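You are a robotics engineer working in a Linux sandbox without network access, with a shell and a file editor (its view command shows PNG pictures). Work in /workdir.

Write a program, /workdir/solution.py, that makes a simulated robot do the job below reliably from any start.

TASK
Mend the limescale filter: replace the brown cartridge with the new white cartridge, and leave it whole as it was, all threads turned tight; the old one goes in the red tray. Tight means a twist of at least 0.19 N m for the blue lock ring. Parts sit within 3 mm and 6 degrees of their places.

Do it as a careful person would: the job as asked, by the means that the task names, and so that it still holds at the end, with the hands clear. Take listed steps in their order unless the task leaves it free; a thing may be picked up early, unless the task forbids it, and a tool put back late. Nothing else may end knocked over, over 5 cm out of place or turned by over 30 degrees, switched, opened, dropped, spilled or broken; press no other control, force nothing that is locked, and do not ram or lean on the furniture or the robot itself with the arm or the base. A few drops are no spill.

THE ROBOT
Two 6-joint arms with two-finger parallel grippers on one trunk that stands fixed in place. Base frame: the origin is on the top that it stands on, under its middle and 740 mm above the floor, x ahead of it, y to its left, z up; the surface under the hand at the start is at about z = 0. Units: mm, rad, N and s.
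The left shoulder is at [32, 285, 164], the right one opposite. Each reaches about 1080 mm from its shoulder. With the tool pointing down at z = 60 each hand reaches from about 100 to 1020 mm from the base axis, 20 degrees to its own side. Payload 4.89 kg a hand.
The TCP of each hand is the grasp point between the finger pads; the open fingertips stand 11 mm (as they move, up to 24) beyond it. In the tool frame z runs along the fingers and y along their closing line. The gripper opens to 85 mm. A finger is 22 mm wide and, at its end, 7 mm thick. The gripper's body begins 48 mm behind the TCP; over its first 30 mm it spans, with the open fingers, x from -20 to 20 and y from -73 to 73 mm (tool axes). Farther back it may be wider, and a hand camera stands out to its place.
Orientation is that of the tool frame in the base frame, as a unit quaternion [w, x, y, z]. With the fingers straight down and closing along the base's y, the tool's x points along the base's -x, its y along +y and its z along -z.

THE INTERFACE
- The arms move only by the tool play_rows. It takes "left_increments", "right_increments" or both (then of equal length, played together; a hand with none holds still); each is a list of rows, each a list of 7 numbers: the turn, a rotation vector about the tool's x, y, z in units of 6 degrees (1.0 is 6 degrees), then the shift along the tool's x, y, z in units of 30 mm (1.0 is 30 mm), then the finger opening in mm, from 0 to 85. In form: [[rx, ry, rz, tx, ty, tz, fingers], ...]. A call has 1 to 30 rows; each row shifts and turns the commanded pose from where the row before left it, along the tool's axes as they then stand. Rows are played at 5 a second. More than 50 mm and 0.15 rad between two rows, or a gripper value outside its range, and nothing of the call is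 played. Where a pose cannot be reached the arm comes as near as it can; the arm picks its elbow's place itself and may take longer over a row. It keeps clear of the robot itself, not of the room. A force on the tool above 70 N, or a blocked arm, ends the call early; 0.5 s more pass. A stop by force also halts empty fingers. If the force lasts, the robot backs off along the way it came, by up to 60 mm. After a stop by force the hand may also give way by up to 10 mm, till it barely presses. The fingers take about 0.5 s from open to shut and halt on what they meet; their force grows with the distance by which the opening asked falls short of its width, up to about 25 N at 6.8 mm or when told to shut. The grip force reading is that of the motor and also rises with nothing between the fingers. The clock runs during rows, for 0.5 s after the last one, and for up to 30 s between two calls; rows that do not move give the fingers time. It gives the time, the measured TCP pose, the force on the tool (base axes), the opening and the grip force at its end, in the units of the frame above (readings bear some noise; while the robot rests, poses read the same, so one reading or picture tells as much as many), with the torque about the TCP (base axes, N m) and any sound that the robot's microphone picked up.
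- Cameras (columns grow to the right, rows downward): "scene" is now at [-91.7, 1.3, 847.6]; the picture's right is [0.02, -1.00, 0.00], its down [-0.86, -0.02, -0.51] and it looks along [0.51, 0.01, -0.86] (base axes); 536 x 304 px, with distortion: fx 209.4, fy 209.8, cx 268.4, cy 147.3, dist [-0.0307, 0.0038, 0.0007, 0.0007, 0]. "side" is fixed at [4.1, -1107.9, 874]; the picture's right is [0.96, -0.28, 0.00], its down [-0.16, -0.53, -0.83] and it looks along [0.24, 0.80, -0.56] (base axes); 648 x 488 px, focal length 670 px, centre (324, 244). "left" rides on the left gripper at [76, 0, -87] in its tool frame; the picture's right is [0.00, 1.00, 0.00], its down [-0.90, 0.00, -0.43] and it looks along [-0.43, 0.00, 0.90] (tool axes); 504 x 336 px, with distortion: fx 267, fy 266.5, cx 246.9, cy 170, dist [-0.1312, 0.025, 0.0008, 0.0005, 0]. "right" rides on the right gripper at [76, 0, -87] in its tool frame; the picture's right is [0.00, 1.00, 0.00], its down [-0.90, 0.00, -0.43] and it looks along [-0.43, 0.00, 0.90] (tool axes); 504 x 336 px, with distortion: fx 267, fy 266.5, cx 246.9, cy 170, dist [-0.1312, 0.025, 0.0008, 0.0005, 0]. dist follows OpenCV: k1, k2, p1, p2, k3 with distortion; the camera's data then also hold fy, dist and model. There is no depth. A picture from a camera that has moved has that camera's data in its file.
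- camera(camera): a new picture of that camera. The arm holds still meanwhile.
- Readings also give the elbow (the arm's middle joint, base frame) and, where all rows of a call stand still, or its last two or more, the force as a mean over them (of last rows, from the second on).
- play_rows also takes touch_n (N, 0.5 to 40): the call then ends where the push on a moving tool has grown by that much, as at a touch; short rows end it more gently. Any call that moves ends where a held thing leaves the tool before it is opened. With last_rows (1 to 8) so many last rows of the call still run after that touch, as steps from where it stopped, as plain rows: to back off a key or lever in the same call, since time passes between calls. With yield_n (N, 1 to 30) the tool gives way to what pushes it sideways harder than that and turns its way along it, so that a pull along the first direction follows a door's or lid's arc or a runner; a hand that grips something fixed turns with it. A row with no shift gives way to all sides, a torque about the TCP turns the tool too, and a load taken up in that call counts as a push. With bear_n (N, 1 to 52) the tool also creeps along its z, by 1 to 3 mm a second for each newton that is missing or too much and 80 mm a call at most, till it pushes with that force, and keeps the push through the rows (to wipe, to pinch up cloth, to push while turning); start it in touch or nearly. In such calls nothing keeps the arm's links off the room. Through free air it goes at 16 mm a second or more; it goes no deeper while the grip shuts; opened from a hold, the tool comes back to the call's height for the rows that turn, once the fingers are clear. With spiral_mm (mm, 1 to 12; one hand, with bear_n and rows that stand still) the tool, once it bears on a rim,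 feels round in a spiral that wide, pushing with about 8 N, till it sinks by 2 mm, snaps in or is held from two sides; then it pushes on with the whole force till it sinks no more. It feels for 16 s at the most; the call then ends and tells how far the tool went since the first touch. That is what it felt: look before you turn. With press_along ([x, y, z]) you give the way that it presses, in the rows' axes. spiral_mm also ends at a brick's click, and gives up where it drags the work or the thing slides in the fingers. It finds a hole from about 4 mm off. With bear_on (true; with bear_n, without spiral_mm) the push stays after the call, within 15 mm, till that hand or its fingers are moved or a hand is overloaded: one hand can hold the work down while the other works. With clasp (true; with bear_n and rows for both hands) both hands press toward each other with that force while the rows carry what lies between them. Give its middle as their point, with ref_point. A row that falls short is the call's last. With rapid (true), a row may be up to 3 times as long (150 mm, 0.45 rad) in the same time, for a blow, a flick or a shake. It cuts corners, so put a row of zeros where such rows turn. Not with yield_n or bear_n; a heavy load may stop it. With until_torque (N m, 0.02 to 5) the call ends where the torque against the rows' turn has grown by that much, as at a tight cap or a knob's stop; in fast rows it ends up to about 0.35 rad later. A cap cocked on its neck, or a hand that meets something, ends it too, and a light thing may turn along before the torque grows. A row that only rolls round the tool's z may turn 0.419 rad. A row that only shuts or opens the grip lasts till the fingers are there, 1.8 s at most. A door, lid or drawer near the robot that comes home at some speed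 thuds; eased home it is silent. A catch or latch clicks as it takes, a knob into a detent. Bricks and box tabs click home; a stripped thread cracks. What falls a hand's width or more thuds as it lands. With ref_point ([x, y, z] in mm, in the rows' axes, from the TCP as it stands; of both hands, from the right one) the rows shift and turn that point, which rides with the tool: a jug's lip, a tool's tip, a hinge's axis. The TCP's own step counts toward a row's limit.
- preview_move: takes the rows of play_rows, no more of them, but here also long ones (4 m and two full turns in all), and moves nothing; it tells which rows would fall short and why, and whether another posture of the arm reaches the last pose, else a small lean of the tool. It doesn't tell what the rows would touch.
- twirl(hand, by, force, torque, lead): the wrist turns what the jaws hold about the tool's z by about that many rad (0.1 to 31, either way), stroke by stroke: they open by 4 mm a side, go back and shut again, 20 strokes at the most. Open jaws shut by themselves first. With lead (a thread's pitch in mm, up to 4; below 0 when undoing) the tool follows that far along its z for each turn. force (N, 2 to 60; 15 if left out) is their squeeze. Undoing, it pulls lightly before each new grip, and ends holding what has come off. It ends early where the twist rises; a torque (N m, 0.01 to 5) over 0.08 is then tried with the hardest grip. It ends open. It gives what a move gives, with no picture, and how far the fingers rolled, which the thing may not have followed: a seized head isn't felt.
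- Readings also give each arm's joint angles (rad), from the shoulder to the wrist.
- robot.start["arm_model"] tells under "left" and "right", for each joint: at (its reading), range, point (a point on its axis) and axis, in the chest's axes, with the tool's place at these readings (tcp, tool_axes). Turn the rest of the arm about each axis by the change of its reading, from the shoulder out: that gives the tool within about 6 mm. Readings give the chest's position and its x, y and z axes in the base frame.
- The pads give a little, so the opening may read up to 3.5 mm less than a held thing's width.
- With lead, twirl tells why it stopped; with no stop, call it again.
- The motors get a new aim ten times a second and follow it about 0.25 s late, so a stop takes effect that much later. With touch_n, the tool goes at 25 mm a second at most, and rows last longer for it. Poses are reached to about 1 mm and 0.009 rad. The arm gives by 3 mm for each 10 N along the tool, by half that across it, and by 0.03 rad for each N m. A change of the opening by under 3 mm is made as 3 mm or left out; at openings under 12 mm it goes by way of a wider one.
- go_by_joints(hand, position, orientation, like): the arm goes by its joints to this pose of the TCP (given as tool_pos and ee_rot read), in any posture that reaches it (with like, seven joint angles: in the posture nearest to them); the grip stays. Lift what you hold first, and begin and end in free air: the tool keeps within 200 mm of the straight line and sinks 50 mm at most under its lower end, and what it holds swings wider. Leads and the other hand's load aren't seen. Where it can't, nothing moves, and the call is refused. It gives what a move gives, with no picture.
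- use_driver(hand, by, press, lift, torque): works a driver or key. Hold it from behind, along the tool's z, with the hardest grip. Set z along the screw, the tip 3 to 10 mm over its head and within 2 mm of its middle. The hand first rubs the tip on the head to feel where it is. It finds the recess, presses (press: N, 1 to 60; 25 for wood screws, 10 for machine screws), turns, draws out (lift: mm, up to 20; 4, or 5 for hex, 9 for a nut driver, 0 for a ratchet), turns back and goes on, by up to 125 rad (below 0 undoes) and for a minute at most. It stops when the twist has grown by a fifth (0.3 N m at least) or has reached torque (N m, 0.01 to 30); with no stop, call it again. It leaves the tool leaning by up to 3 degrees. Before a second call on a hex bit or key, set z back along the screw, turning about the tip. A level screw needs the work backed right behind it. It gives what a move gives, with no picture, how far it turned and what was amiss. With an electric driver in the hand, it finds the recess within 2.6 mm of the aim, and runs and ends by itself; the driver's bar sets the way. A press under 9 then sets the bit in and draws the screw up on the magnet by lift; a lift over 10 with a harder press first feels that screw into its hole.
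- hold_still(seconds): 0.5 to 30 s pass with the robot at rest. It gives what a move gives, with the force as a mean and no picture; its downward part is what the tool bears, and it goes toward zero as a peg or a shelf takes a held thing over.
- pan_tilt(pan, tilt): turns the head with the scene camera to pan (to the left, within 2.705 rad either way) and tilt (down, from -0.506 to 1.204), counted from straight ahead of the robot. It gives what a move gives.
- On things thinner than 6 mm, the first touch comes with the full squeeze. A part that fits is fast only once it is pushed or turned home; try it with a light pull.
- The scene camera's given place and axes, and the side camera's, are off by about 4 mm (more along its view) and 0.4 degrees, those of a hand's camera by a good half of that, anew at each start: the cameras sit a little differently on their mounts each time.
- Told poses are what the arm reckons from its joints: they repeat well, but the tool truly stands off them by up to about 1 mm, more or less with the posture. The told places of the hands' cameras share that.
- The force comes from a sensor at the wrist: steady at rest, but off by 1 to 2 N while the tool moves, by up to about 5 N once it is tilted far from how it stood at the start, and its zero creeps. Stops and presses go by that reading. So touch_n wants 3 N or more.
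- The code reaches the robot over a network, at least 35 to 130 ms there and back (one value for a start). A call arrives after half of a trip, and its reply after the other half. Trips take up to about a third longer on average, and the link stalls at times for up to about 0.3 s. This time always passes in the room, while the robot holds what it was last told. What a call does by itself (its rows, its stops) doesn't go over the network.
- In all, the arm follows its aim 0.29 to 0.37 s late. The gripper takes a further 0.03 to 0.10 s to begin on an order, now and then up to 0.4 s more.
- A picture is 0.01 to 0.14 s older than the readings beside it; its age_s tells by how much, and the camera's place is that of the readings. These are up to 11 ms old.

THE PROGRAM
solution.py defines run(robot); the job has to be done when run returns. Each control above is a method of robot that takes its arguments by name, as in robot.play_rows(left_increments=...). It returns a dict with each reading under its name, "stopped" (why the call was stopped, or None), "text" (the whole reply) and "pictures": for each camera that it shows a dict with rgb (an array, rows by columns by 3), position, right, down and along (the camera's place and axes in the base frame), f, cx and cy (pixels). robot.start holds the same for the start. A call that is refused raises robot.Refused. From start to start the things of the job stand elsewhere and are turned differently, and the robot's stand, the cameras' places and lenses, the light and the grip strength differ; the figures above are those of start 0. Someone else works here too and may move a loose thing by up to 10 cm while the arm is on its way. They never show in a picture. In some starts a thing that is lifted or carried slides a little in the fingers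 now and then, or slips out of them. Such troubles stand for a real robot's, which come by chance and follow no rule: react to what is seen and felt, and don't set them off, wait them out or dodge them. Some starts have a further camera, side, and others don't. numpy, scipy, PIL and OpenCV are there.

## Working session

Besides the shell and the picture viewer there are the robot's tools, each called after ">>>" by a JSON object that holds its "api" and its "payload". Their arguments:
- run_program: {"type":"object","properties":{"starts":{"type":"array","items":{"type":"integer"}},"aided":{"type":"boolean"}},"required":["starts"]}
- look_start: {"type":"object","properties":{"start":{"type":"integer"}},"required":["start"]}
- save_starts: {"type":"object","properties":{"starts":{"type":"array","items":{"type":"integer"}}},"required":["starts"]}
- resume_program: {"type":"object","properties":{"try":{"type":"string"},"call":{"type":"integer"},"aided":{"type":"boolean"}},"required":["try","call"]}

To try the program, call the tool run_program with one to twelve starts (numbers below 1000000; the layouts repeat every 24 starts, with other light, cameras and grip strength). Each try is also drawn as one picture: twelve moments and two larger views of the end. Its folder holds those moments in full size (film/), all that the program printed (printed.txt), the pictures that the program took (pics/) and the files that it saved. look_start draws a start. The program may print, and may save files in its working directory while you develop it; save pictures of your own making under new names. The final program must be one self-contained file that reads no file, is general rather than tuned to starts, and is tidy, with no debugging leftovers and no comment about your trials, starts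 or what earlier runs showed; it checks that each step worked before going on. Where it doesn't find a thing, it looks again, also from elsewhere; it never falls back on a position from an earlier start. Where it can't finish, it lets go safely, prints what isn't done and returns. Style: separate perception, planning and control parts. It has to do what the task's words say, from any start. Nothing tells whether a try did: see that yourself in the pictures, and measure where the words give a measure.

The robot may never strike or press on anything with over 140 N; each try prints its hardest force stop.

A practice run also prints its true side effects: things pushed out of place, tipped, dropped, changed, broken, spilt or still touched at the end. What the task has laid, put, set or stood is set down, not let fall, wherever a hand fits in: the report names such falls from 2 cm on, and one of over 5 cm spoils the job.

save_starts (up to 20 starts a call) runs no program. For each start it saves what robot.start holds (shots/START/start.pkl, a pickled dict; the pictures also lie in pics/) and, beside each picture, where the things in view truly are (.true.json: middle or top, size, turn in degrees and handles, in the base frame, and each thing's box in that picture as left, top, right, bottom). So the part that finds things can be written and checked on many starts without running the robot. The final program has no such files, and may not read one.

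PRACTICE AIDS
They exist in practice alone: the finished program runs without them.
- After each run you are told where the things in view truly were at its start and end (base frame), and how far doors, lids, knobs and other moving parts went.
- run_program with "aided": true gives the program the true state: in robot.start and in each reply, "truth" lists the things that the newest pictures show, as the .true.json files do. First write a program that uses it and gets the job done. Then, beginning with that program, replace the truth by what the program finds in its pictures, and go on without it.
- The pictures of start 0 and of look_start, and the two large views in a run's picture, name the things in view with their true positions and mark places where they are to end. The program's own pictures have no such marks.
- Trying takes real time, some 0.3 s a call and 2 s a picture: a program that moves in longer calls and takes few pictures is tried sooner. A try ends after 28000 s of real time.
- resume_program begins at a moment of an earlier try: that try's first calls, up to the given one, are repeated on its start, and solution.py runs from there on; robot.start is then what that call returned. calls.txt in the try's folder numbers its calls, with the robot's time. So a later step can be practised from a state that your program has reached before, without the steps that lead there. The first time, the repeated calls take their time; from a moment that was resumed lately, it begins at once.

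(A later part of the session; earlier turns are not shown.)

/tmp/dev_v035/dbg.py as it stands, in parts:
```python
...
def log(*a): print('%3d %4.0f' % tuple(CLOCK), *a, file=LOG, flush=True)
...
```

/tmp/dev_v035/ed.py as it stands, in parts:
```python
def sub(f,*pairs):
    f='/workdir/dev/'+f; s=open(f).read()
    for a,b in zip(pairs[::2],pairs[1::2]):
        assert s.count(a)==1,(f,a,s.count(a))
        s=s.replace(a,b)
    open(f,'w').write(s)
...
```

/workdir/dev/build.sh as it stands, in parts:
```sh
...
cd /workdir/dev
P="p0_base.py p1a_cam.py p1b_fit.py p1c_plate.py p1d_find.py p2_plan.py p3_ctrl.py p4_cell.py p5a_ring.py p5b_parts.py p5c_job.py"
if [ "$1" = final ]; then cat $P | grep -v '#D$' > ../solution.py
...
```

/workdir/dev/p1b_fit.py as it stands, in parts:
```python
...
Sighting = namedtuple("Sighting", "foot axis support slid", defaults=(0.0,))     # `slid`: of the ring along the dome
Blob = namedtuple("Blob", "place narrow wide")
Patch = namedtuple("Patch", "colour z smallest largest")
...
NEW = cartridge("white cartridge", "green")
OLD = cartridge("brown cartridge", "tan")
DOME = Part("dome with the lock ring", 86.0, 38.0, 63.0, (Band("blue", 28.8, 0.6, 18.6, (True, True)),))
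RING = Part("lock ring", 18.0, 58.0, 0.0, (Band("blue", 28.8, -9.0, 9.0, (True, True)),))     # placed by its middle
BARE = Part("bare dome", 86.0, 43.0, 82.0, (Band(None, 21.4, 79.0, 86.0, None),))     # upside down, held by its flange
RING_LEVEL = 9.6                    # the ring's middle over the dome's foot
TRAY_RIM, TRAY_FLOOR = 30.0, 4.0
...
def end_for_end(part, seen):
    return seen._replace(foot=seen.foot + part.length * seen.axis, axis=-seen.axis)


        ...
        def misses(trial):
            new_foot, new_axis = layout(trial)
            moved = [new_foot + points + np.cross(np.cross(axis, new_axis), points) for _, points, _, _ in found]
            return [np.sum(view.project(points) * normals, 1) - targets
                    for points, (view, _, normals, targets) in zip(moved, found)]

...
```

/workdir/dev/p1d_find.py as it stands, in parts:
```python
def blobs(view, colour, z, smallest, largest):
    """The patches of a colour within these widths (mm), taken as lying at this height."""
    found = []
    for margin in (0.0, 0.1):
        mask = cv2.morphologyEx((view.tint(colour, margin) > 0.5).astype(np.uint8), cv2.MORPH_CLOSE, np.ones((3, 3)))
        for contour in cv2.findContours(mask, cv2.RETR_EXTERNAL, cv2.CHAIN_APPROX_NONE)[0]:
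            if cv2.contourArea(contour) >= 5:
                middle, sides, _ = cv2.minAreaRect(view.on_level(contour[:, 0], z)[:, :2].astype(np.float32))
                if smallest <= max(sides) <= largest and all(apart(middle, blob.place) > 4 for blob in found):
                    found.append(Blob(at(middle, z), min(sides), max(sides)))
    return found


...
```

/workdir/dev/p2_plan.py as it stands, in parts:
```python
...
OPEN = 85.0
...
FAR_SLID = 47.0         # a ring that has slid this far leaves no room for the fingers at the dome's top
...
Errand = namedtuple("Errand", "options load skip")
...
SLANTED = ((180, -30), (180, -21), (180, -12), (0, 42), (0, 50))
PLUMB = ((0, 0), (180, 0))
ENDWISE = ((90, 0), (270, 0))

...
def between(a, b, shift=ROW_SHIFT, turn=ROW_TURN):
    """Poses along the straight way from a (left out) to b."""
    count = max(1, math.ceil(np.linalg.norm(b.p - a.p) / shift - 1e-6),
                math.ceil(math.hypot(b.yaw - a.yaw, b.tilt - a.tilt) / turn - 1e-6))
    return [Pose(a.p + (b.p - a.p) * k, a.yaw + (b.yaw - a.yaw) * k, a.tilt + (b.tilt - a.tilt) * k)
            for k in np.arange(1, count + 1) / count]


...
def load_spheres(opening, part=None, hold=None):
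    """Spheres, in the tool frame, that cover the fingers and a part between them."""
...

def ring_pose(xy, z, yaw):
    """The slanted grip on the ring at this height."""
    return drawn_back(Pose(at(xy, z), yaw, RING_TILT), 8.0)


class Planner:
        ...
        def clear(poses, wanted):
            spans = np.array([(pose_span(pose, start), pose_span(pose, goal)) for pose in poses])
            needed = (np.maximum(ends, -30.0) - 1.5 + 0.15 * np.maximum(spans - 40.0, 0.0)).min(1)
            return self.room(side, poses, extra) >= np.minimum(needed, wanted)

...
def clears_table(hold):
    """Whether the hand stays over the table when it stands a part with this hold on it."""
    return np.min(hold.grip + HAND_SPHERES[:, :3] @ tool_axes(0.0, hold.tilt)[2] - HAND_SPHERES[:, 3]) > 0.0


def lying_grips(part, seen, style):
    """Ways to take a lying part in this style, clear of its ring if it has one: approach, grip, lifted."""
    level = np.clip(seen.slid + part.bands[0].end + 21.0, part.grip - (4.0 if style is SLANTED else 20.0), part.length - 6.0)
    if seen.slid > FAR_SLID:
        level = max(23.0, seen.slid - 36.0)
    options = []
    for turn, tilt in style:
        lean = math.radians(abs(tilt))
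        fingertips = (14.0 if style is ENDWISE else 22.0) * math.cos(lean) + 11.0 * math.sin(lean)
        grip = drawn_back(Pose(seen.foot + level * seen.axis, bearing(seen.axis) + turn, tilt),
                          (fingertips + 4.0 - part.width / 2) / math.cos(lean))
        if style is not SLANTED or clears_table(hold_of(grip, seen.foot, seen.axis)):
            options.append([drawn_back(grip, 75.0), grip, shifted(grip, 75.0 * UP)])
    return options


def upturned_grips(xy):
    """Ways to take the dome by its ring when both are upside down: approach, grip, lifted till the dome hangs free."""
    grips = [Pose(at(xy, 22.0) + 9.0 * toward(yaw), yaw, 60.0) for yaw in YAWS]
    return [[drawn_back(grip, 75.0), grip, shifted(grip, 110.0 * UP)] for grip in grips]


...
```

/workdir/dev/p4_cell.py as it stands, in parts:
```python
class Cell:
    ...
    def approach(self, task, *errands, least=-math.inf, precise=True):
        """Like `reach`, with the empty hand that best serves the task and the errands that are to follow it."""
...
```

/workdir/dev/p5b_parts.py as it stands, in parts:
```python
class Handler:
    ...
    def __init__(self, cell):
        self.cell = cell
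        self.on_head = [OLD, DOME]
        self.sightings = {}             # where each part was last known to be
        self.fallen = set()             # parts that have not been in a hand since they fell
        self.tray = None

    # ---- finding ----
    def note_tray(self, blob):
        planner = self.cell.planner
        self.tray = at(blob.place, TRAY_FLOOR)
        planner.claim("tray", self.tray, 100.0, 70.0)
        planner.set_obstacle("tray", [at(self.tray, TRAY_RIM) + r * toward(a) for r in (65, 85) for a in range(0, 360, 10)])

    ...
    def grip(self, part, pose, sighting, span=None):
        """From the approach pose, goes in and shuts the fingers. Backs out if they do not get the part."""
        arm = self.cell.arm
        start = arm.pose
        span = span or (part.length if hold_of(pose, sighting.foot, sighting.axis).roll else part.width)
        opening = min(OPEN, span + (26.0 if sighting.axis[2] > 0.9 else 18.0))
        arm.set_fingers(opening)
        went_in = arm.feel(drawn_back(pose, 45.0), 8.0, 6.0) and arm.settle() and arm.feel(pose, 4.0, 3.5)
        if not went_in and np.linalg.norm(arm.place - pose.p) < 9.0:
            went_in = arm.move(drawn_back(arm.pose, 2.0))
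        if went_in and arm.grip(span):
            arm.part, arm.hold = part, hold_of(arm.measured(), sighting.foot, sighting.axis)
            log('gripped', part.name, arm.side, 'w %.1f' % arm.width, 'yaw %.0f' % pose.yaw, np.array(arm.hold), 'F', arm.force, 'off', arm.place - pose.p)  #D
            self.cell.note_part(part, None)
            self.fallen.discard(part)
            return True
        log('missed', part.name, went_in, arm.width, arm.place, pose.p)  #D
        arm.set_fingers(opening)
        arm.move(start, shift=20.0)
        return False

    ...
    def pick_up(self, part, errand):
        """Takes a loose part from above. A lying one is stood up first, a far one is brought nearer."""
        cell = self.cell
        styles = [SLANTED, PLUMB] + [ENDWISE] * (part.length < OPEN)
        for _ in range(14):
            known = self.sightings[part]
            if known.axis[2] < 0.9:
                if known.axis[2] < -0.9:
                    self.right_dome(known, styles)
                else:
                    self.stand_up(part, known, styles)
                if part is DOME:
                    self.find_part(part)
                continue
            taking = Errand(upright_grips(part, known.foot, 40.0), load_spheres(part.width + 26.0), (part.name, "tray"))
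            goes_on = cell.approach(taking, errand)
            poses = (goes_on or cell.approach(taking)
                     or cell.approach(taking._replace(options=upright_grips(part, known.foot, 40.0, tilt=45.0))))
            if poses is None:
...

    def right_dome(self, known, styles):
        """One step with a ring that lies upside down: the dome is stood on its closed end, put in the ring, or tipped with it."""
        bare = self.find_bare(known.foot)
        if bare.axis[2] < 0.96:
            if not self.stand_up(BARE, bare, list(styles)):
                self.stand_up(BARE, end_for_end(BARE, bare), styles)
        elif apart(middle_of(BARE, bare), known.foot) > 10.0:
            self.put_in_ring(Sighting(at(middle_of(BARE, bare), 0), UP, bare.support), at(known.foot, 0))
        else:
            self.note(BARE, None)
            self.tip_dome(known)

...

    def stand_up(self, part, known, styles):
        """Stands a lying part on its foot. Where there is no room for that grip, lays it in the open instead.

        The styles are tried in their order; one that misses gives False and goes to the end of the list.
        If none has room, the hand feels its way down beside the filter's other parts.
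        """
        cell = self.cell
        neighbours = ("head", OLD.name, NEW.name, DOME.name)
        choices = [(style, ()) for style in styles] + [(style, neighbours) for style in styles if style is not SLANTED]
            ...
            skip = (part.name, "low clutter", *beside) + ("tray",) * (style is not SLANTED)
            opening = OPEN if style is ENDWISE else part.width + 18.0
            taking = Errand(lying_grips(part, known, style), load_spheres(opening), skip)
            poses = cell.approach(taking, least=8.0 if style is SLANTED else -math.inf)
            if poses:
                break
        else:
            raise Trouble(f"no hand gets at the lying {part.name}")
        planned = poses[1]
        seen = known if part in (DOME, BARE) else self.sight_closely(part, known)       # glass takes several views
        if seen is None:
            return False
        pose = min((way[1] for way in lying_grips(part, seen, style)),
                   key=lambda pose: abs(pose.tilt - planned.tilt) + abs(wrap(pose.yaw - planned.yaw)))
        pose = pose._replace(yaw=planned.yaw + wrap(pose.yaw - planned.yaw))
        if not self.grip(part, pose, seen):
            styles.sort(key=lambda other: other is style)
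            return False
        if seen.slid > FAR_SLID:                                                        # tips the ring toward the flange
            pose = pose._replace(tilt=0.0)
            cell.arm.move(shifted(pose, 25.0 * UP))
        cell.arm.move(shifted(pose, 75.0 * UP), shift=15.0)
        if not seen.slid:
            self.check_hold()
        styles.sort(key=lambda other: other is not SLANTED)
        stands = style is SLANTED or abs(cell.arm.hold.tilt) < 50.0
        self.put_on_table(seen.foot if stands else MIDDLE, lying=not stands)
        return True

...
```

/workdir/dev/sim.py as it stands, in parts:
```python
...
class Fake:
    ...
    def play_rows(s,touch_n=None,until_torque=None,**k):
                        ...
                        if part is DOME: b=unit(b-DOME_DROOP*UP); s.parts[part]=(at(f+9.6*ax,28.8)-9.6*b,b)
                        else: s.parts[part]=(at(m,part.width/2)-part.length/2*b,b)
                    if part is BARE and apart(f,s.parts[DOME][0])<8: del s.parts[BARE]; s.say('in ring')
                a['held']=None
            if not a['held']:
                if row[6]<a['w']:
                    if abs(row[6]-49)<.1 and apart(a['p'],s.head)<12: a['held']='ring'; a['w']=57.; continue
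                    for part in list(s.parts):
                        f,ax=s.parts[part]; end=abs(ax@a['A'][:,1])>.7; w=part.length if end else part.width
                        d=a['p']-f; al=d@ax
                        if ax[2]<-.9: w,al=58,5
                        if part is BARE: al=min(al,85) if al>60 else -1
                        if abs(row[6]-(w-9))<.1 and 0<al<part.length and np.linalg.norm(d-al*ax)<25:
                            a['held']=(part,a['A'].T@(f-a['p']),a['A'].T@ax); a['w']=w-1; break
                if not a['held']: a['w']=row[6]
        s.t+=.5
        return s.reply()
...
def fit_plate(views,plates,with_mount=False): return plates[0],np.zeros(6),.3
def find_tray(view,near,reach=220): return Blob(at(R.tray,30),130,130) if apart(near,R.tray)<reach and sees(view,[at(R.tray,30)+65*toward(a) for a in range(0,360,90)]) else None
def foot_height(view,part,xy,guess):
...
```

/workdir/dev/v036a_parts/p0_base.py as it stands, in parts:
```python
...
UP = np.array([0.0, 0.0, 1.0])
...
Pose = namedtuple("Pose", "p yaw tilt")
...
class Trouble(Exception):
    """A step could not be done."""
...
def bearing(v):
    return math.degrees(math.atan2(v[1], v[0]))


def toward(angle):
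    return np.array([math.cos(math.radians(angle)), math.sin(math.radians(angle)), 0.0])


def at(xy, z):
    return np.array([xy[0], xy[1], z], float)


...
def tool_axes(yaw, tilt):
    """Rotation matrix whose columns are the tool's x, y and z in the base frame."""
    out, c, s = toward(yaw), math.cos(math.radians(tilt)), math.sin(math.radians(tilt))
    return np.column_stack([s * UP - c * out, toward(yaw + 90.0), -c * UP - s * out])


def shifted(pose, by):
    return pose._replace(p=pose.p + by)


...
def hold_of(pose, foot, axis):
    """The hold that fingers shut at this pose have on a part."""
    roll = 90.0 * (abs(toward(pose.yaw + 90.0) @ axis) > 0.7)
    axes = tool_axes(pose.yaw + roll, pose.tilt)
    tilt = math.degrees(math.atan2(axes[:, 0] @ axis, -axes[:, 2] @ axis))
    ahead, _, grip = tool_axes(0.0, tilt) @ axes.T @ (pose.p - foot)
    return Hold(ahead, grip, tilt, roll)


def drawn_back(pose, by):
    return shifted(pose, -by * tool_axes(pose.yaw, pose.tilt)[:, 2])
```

```bash
cd /workdir && cat > dev/sh.sh <<'E'
#!/bin/bash
# sh.sh run start from to [exclude pattern]
awk -v a=$3 -v b=$4 '$1>=a&&$1<=b' /workdir/runs/$1_start$2/log.txt | grep -vE "${5:-settle|confirm|on head}" | sed -E 's/np.float64//g; s/dome with the lock ring/dome/; s/clear filter //; s/blue lock //; s/ cartridge//; s/array//g; s/([0-9]{2})\.[0-9]+/\1/g; s/(\.[0-9]{2})[0-9]+/\1/g; s/^ *([0-9]+) +[0-9]+/\1/; s/ +/ /g' | cut -c1-${W:-140}
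E
chmod +x dev/sh.sh; dev/sh.sh 038 144 472 560; echo; dev/sh.sh 038 144 690 737
```

```text
472 ring views 4 ['0.86', '0.91', '0.83', '0.87'] walls 0.15
472 found dome [ 319 -115 29] [-8.6 -4.9 -1.7] sup 0.76 slid 0 err [-5.5 -4.9 -2. ]
478 truth dome [287, -129, 24] yaw -93 tilt 100
478 truth ring [310, -115, 29] yaw 139 tilt 97
478 truth brown [280, -226, 42] yaw -121 tilt 0
478 truth red tray [281, -227, 15] yaw -68 tilt 0
478 missed dome True 45 [ 282 -136 29] [ 282 -136 29. ]
479 truth dome [287, -127, 24] yaw -89 tilt 99
479 truth ring [311, -114, 29] yaw 131 tilt 94
509 ring views 4 ['0.91', '0.77', '0.80', '0.90'] walls 0.12
509 found dome [ 319 -108 29] [-8.4 -5.3 -1.1] sup 0.71 slid 0 err [-3.8 -4.7 0.6]
515 truth ring [313, -110, 28] yaw 129 tilt 91
515 truth brown [283, -220, 42] yaw -115 tilt 0
515 truth red tray [292, -224, 15] yaw -57 tilt 0
515 gripped dome left w 39 yaw 32 [ 7.9 42. 96 0. ] F [ 0.1 -0.1 2.6] off [ 0.2 -0.1 1. ]
516 truth dome [287, -127, 97] yaw -86 tilt 98
516 truth ring [315, -109, 100] yaw 152 tilt 98
516 truth brown [282, -220, 114] yaw -115 tilt 1
516 truth red tray [291, -223, 87] yaw -57 tilt 1
517 in hand dome [ 7.9 42. 96 0. ] -> None true centre [-5.6 1.7 8.8]
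517 spot [373 25. 0. ]
519 truth dome [376, 30, 66] yaw -54 tilt 92
519 truth ring [399, 53, 66] yaw 145 tilt 92
519 truth brown [393, -61, 89] yaw -103 tilt 6
519 truth red tray [399, -64, 61] yaw -45 tilt 6
519 truth limescale filter leaflet [581, -277, 133] yaw -82 tilt 0
521 truth dome [376, 30, 68] yaw -53 tilt 92
521 truth red tray [399, -64, 63] yaw -45 tilt 6
522 in hand dome [ 7.9 42. 96 0. ] -> [ 8.3 58 92 0. ] true centre [-6.2 1.5 8.5]
522 hold changed [ 7.9 42. 96 0. ] [ 8.3 58 92 0. ]
523 truth dome [376, 30, 53] yaw -65 tilt 96
523 truth ring [399, 54, 55] yaw 159 tilt 96
523 truth brown [392, -61, 72] yaw -103 tilt 3
523 truth red tray [400, -63, 45] yaw -45 tilt 3
523 truth limescale filter leaflet [583, -279, 133] yaw -82 tilt 0
524 truth dome [376, 30, 24] yaw -67 tilt 96
524 truth ring [399, 54, 29] yaw 157 tilt 96
524 truth brown [392, -61, 45] yaw -103 tilt 2
524 truth red tray [400, -63, 17] yaw -45 tilt 2
524 truth limescale filter leaflet [589, -285, 133] yaw -83 tilt 0
524 set down dome True dz -4.1 [-0.7 0.3 0.4]
525 truth dome [376, 30, 23] yaw -71 tilt 98
525 truth brown [392, -62, 42] yaw -103 tilt 0
525 truth red tray [400, -64, 15] yaw -45 tilt 0
551 ring views 4 ['0.99', '0.81', '0.91', '0.87'] walls 0.11
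551 found dome [405 60 29] [-6.8 -7.3 -0.8] sup 0.73 slid 0 err [ 0.8 -1.3 3.1]
558 truth brown [392, -64, 43] yaw -104 tilt 3
559 truth brown [394, -63, 42] yaw -104 tilt 0
559 truth red tray [403, -63, 15] yaw -43 tilt 0
559 gripped dome left w 39 yaw 47 [10 62. 73 0. ] F [-0.1 -0.9 0.9] off [ 0.3 -0.4 0.3]
560 truth dome [377, 31, 97] yaw -69 tilt 98
560 truth ring [400, 55, 100] yaw 163 tilt 98
560 truth brown [395, -62, 115] yaw -104 tilt 1
560 truth red tray [404, -63, 88] yaw -43 tilt 1

692 ring views 4 ['0.84', '0.90', '0.84', '0.97'] walls 0.11
692 found dome [314 52 30] [-10. 0.3 -0.8] sup 0.67 slid 22 err [ 4. -0.1 1.3]
697 OUTCOME dome [268, 54, 26] tilt 102 ring [283, 54, 28] tilt 91 sep 15
702 missed dome False 55 [253 54 46] [253 54 32]
731 ring views 4 ['0.91', '0.91', '0.83', '0.99'] walls 0.14
731 found dome [315. 54 30] [-10. -0.1 -0.8] sup 0.67 slid 22 err [ 4.1 -0.4 1.5]
736 missed dome False 55 [253 53 47] [253 53 33. ]
```

```bash
cd /workdir/dev; grep -h "bare?" ../runs/038_start*/log.txt | sed -E 's/np.float64//g; s/array//g; s/([0-9]{2})\.[0-9]*/\1/g; s/(\.[0-9]{2})[0-9]+/\1/g; s/ +/ /g' | cut -c1-110 | head -24; for s in 144 147 148 149 150 151 152 154 155 156; do echo -n "$s: "; grep -ho "walls [0-9.]*" ../runs/038_start$s/log.txt | uniq | head -8 | cut -c7- | tr '\n' ' '; echo; done
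python3 - <<'E'
from ed import *
sub('p0_base.py','''    axes = tool_axes(pose.yaw + roll, pose.tilt)
''','''    axes = tool_axes(pose.yaw, pose.tilt) @ Rotation.from_euler("z", -roll, degrees=True).as_matrix()
''')
sub('p1b_fit.py','"place narrow wide"','"place narrow wide yaw"')
sub('p1d_find.py','middle, sides, _ = cv2','middle, sides, yaw = cv2','min(sides), max(sides)))','min(sides), max(sides), yaw))')
sub('p2_plan.py','ENDWISE = ((90, 0), (270, 0))','ENDWISE = tuple(itertools.product((90, 270), (0, -30, 50)))',
'''def ring_pose(''','''def tray_points(tray):
    """Points over the tray's four walls."""
    return np.array([at(tray.place, z) + 64 * toward(tray.yaw + turn) + along * toward(tray.yaw + turn + 90)
                     for turn in range(0, 360, 90) for along in range(-60, 61, 6) for z in (TRAY_RIM / 2, TRAY_RIM)])


def ring_pose(''')
between('p2_plan.py','def lying_grips(','def upturned_grips(','''def grip_span(part, style):
    """The width that the fingers meet. The dome is too long for them, so endwise they take its ring."""
    return part.width if style is not ENDWISE else RING.length if part is DOME else part.length


def grip_level(part, seen, style):
    """How far from a lying part's foot the fingers take it; they keep clear of the dome's ring unless they take that."""
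    if style is ENDWISE:
        return seen.slid + RING_LEVEL if part is DOME else part.length / 2
    if seen.slid > FAR_SLID:
        return max(23.0, seen.slid - 36.0)
    return np.clip(seen.slid + part.bands[0].end + 21.0, part.grip - (4.0 if style is SLANTED else 20.0), part.length - 6.0)


def lying_grips(part, seen, style):
    """Ways to take a lying part in this style: approach, grip, lifted."""
    options = []
    for turn, tilt in style:
        lean = math.radians(abs(tilt))
        fingertips = (14.0 if style is ENDWISE else 22.0) * math.cos(lean) + 11.0 * math.sin(lean)
        back = 43.0 if style is ENDWISE and part is DOME else (fingertips + 4.0 - part.width / 2) / math.cos(lean)
        grip = drawn_back(Pose(seen.foot + grip_level(part, seen, style) * seen.axis, bearing(seen.axis) + turn, tilt), back)
        if style is not SLANTED or clears_table(hold_of(grip, seen.foot, seen.axis)):
            options.append([drawn_back(grip, 75.0), grip, shifted(grip, 75.0 * UP)])
    return options


''')
sub('p5b_parts.py','''[at(self.tray, TRAY_RIM) + r * toward(a) for r in (65, 85) for a in range(0, 360, 10)])''','tray_points(blob))',
'''        span = span or (part.length if hold_of(pose, sighting.foot, sighting.axis).roll else part.width)
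''','''        span = span or part.width
''','''        styles = [SLANTED, PLUMB] + [ENDWISE] * (part.length < OPEN)
''','''        self.misses.clear()
''','self.right_dome(known, styles)','self.right_dome(known)','self.stand_up(part, known, styles)','self.stand_up(part, known)',
'def right_dome(self, known, styles)','def right_dome(self, known)',
'''            if not self.stand_up(BARE, bare, list(styles)):
                self.stand_up(BARE, end_for_end(BARE, bare), styles)
''','''            if not self.stand_up(BARE, bare):
                self.misses.pop()
                self.stand_up(BARE, end_for_end(BARE, bare))
''','''        self.tray = None
''','''        self.misses = []                # the styles of grip that have missed since the last one that held
        self.tray = None
''','''            self.fallen.discard(part)
''','''            self.fallen.discard(part)
            self.misses.clear()
''')
between('p5b_parts.py','    def stand_up(','        planned = poses[1]','''    def stand_up(self, part, known):
        """Stands a lying part on its foot. Where there is no room for that grip, lays it in the open instead.

        If no style of grip has room, the hand feels its way down beside the filter's other parts.
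        False if the part was not gripped; a style that has missed twice is given up.
        """
        cell = self.cell
        styles = [style for style in (SLANTED, PLUMB, ENDWISE) if grip_span(part, style) < OPEN and self.misses.count(style) < 2]
        neighbours = ("head", OLD.name, NEW.name, DOME.name)
        choices = [(style, ()) for style in styles] + [(style, neighbours) for style in styles if style is not SLANTED]
        for style, beside in sorted(choices, key=lambda choice: self.misses.count(choice[0])):
            span = grip_span(part, style)
            fingers = np.vstack([load_spheres(min(OPEN, span + 18.0)), load_spheres(span - 6.0)])
            taking = Errand(lying_grips(part, known, style), fingers, (part.name, "low clutter", *beside))
            poses = cell.approach(taking, least=8.0 if style is SLANTED else -math.inf)
            if poses:
                break
        else:
            raise Trouble(f"no hand gets at the lying {part.name}")
''')
sub('p5b_parts.py','''        if not self.grip(part, pose, seen):
            styles.sort(key=lambda other: other is style)
''','''        if not self.grip(part, pose, seen, span):
            self.misses.append(style)
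''','''        styles.sort(key=lambda other: other is not SLANTED)
''','')
sub('sim.py','Blob(at(R.tray,30),130,130)','Blob(at(R.tray,30),130,130,R.yaw*3)','w=part.length if end else part.width','w=(18 if part is DOME else part.length) if end else part.width','np.linalg.norm(d-al*ax)<25','np.linalg.norm(d-al*ax)<(50 if w==18 else 25)')
E
./sm.sh 0 80 0.25 | cut -c1-12,50-
```

```text
661 909 bare? [230 6.1 17] 4 (([188, -0.9, 33]), ([-0.9, -0.2, -0.3]), (0.41)) true [193 1. 34]
721 998 bare? [406 83 23] 4 (([410, 84, 21]), ([-1. , -0.3, 0.1]), (0.70)) true [410 85 21]
791 1102 bare? [451 96 43 ] 4 (([451, 94, 47]), ([-0. , 0.1, 1. ]), (0.31)) true [451 99 43]
856 1191 bare? [231 6.1 53] 4 (([232, -16, 36 ]), ([ 0.1, 0.8, -0.5]), (0.31)) true [231 -15 36]
993 1391 bare? [232 -16 36 ] 4 (([236, -22 , 25]), ([-0.1, 1. , -0.1]), (0.29)) true [231 -15 36]
557 760 bare? [249 148 22] 4 (([245, 133 , 39]), ([-0.2, -0.8, 0.5]), (0.22)) true [242 131 44]
614 843 bare? [338 -10 27] 4 (([342, -14, 20]), ([-0.5, -0.9, -0. ]), (0.63)) true [340 -15 21]
679 936 bare? [382 6. 43] 4 (([380, 6.1, 31]), ([ 0.1, -0. , 1. ]), (0.34)) true [379 6. 43]
742 1017 bare? [250 148 50] 4 (([230, 129, 53]), ([-0.4, -0. , 0.9]), (0.21)) true [237 139 45]
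822 1125 bare? [381 89 56] 4 (([383, 113, 48]), ([ 0.1, 0. , -1. ]), (0.37)) true [381 111 43]
889 1211 bare? [247 147 42] 4 (([245, 150, 49]), ([0., 0., 1.]), (0.19)) true [246 145 43]
911 1238 bare? [246 145 22] 4 (([249, 147, 44]), ([ 0.1, 0.1, -1. ]), (0.23)) true [246 145 43]
767 1059 bare? [281 185 17] 4 (([272, 157, 31]), ([-0.4, -0.8, 0.4]), (0.31)) true [271 166 36]
830 1147 bare? [349 34 16] 4 (([362, 39 , 20]), ([-0.4, -0.9, 0.1]), (0.57)) true [361 38 21]
899 1242 bare? [395 94 43] 4 (([394, 98, 28]), ([ 0.1, -0. , 1. ]), (0.33)) true [394 99 43]
968 1329 bare? [281 188 42] 4 (([281, 193, 44]), ([ 0. , 0.1, -1. ]), (0.26)) true [280 189 43]
144: 0.18 0.15 0.12 0.11 0.14 0.12 0.13 0.15 
147: 0.00 0.28 0.20 
148: 0.00 0.04 
149: 0.37 0.32 
150: 0.23 0.17 0.21 0.18 0.24 0.21 
151: 0.27 0.37 0.20 
152: 0.21 0.16 
154: 0.22 0.21 0.23 0.03 
155: 0.27 0.21 0.26 
156: 0.21 0.32 0.23 0.29 0.25 
0 BAD L19 heslip dome [531. -2.] lying -180', 'slip bare [576. 152.] lying 176', 'moved dome [528. -93.]'] ['Stopped: no hand gets the dome back into its ring. 
37 BAD L3 he]['slip dome [307. -12.] lying -180'] ['Stopped: no hand gets at the lying bare dome. 
bad 2
49 BAD L0 he7.]['slip brown [ 102. -286.] lying -95'] ['Stopped: no hand gets at the lying brown cartridge. 
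bad 1
```

```bash
cd /workdir; ls; ls dev; wc -l dev/p*.py; cat dev/build.sh; cat dev/x6.py; cat dev/sh.sh dev/dr.sh
```

```text
__pycache__
dev
pics
runs
shots
solution.py
start0
an.sh
bowl.py
build.sh
c1.py
col.py
data.py
dbg.py
dr.sh
e1.py
e10.py
e2.py
e3.py
e4.py
e5.py
e6.py
e7.py
e8.py
e9.py
ed.py
grid.py
ih5.pkl
inhand.pkl
lg.sh
lib0.py
lint.py
mont.py
mounts.pkl
old_p5.txt
p0_base.py
p1a_cam.py
p1b_fit.py
p1c_plate.py
p1d_find.py
p2_plan.py
p3_ctrl.py
p4_cell.py
p5a_ring.py
p5b_parts.py
p5c_job.py
see.py
sh.sh
sim.py
sim_dbg.py
sm.sh
solution_v030.py
solution_v031.py
solution_v034.py
solution_v035.py
t_248.py
t_b.py
t_b0.py
t_b1.py
t_b2.py
t_b3.py
t_b4.py
t_b5.py
t_b6.py
t_b7.py
t_bw.py
t_bw0.py
t_c.py
t_c2.py
t_cal.py
t_d.py
t_dd.py
t_e.py
t_fd.py
t_g.py
t_h.py
t_ho.py
t_ih.py
t_ih2.py
t_ih3.py
t_ih4.py
t_ih5.py
t_ih6.py
t_l.py
t_l2.py
t_ld.py
t_lf.py
t_lf2.py
t_m.py
t_p.py
t_r.py
t_r2.py
t_r3.py
t_r4.py
t_rank.py
t_rank0.py
t_rg.py
t_s.py
t_sl.py
t_st.py
v035_parts
v036a_parts
x1.py
x2.py
x3.py
x4.py
x5.py
x6.py
   118 dev/p0_base.py
   164 dev/p1a_cam.py
   135 dev/p1b_fit.py
    81 dev/p1c_plate.py
   191 dev/p1d_find.py
   392 dev/p2_plan.py
   143 dev/p3_ctrl.py
   226 dev/p4_cell.py
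   143 dev/p5a_ring.py
   475 dev/p5b_parts.py
   197 dev/p5c_job.py
  2265 total
#!/bin/bash
# build.sh [final | extra files...]
cd /workdir/dev
P="p0_base.py p1a_cam.py p1b_fit.py p1c_plate.py p1d_find.py p2_plan.py p3_ctrl.py p4_cell.py p5a_ring.py p5b_parts.py p5c_job.py"
if [ "$1" = final ]; then cat $P | grep -v '#D$' > ../solution.py
else cat $P dbg.py "$@" > ../solution.py; fi
python3 -m py_compile ../solution.py && wc -l ../solution.py

import random as _r
RNG = _r.Random(); INJ = dict(armed=False)
_follow = Arm.follow
def follow(self, poses, **options):
    if self.part is not None and INJ['armed'] and not options and len(poses) >= 3 and (RNG.random() < 0.65 or INJ['armed'] > 1):
        INJ['armed'] = False
        poses = poses[:30]; k = RNG.randrange(len(poses) // 3, len(poses))
        stretch = poses[:k + 3]; stretch += [stretch[-1]] * (k + 5 - len(stretch))
        rows, aims = self._rows(stretch[:30])
        for row in rows[k:k + 3]: row[6] = self.part.width + 7
        log('INJECT ', self.part.name, 'row', k, 'of', len(poses), poses[k].p)
        self._read(self.robot.play_rows(**{self.side + '_increments': rows}))
        self.pose, self._aim = stretch[:30][-1], aims[-1]
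        self.wait(); self._check_hold()
        return False
    if self.part is not None and INJ['armed'] and len(poses) >= 3: INJ['armed'] += 1
    return _follow(self, poses, **options)
Arm.follow = follow
LEFT = {DOME: 4, NEW: 0, OLD: 0}
def arming(f):
    def g(self):
        if LEFT[self.cell.arm.part] > 0:
            LEFT[self.cell.arm.part] -= 1; INJ['armed'] = 1
        try: return f(self)
        finally: INJ['armed'] = False
    return g
Handler.put_on_head = arming(Handler.put_on_head); Handler.put_in_tray = arming(Handler.put_in_tray)
_rec = Handler.recover
def recover(self, part):
    try: return _rec(self, part)
    finally:
        d, r = TRUTH[NAMES['dome']], TRUTH[NAMES['ring']]
        if part is DOME: log('OUTCOME dome', d['centre'], 'tilt', d.get('tilt'), 'ring', r['centre'], 'tilt', r.get('tilt'), 'sep %.1f' % np.linalg.norm(np.subtract(d['centre'], r['centre'])))
        else: log('OUTCOME', part.name, TRUTH[part.name]['centre'], TRUTH[part.name].get('tilt'))
Handler.recover = recover
Job.close_up = lambda self: None
_print = print
def print(*a, **k):
    if k or not a[0].startswith('Note'): _print(*a, **k)
#!/bin/bash
# sh.sh run start from to [exclude pattern]
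awk -v a=$3 -v b=$4 '$1>=a&&$1<=b' /workdir/runs/$1_start$2/log.txt | grep -vE "${5:-settle|confirm|on head}" | sed -E 's/np.float64//g; s/dome with the lock ring/dome/; s/clear filter //; s/blue lock //; s/ cartridge//; s/array//g; s/([0-9]{2})\.[0-9]+/\1/g; s/(\.[0-9]{2})[0-9]+/\1/g; s/^ *([0-9]+) +[0-9]+/\1/; s/ +/ /g' | cut -c1-${W:-140}
#!/bin/bash
for d in /workdir/runs/$1_start${2:-*}; do echo "## $(basename $d)"; [ -f $d/log.txt ] && awk '/INJECT/{f=1} f' $d/log.txt | grep -E "${P:-OUTCOME|TROUBLE|missed}" | sed 's/np.float64//g; s/dome with the lock ring/dome/; s/ cartridge//; s/\.0,/,/g; s/\.0\]/]/g; s/  */ /g' | cut -c1-${W:-130} | awk '/missed/{m++; if(m>2) next} /OUTCOME|gripped/{m=0} m>2&&!/TROUBLE/{next} 1'; done
```

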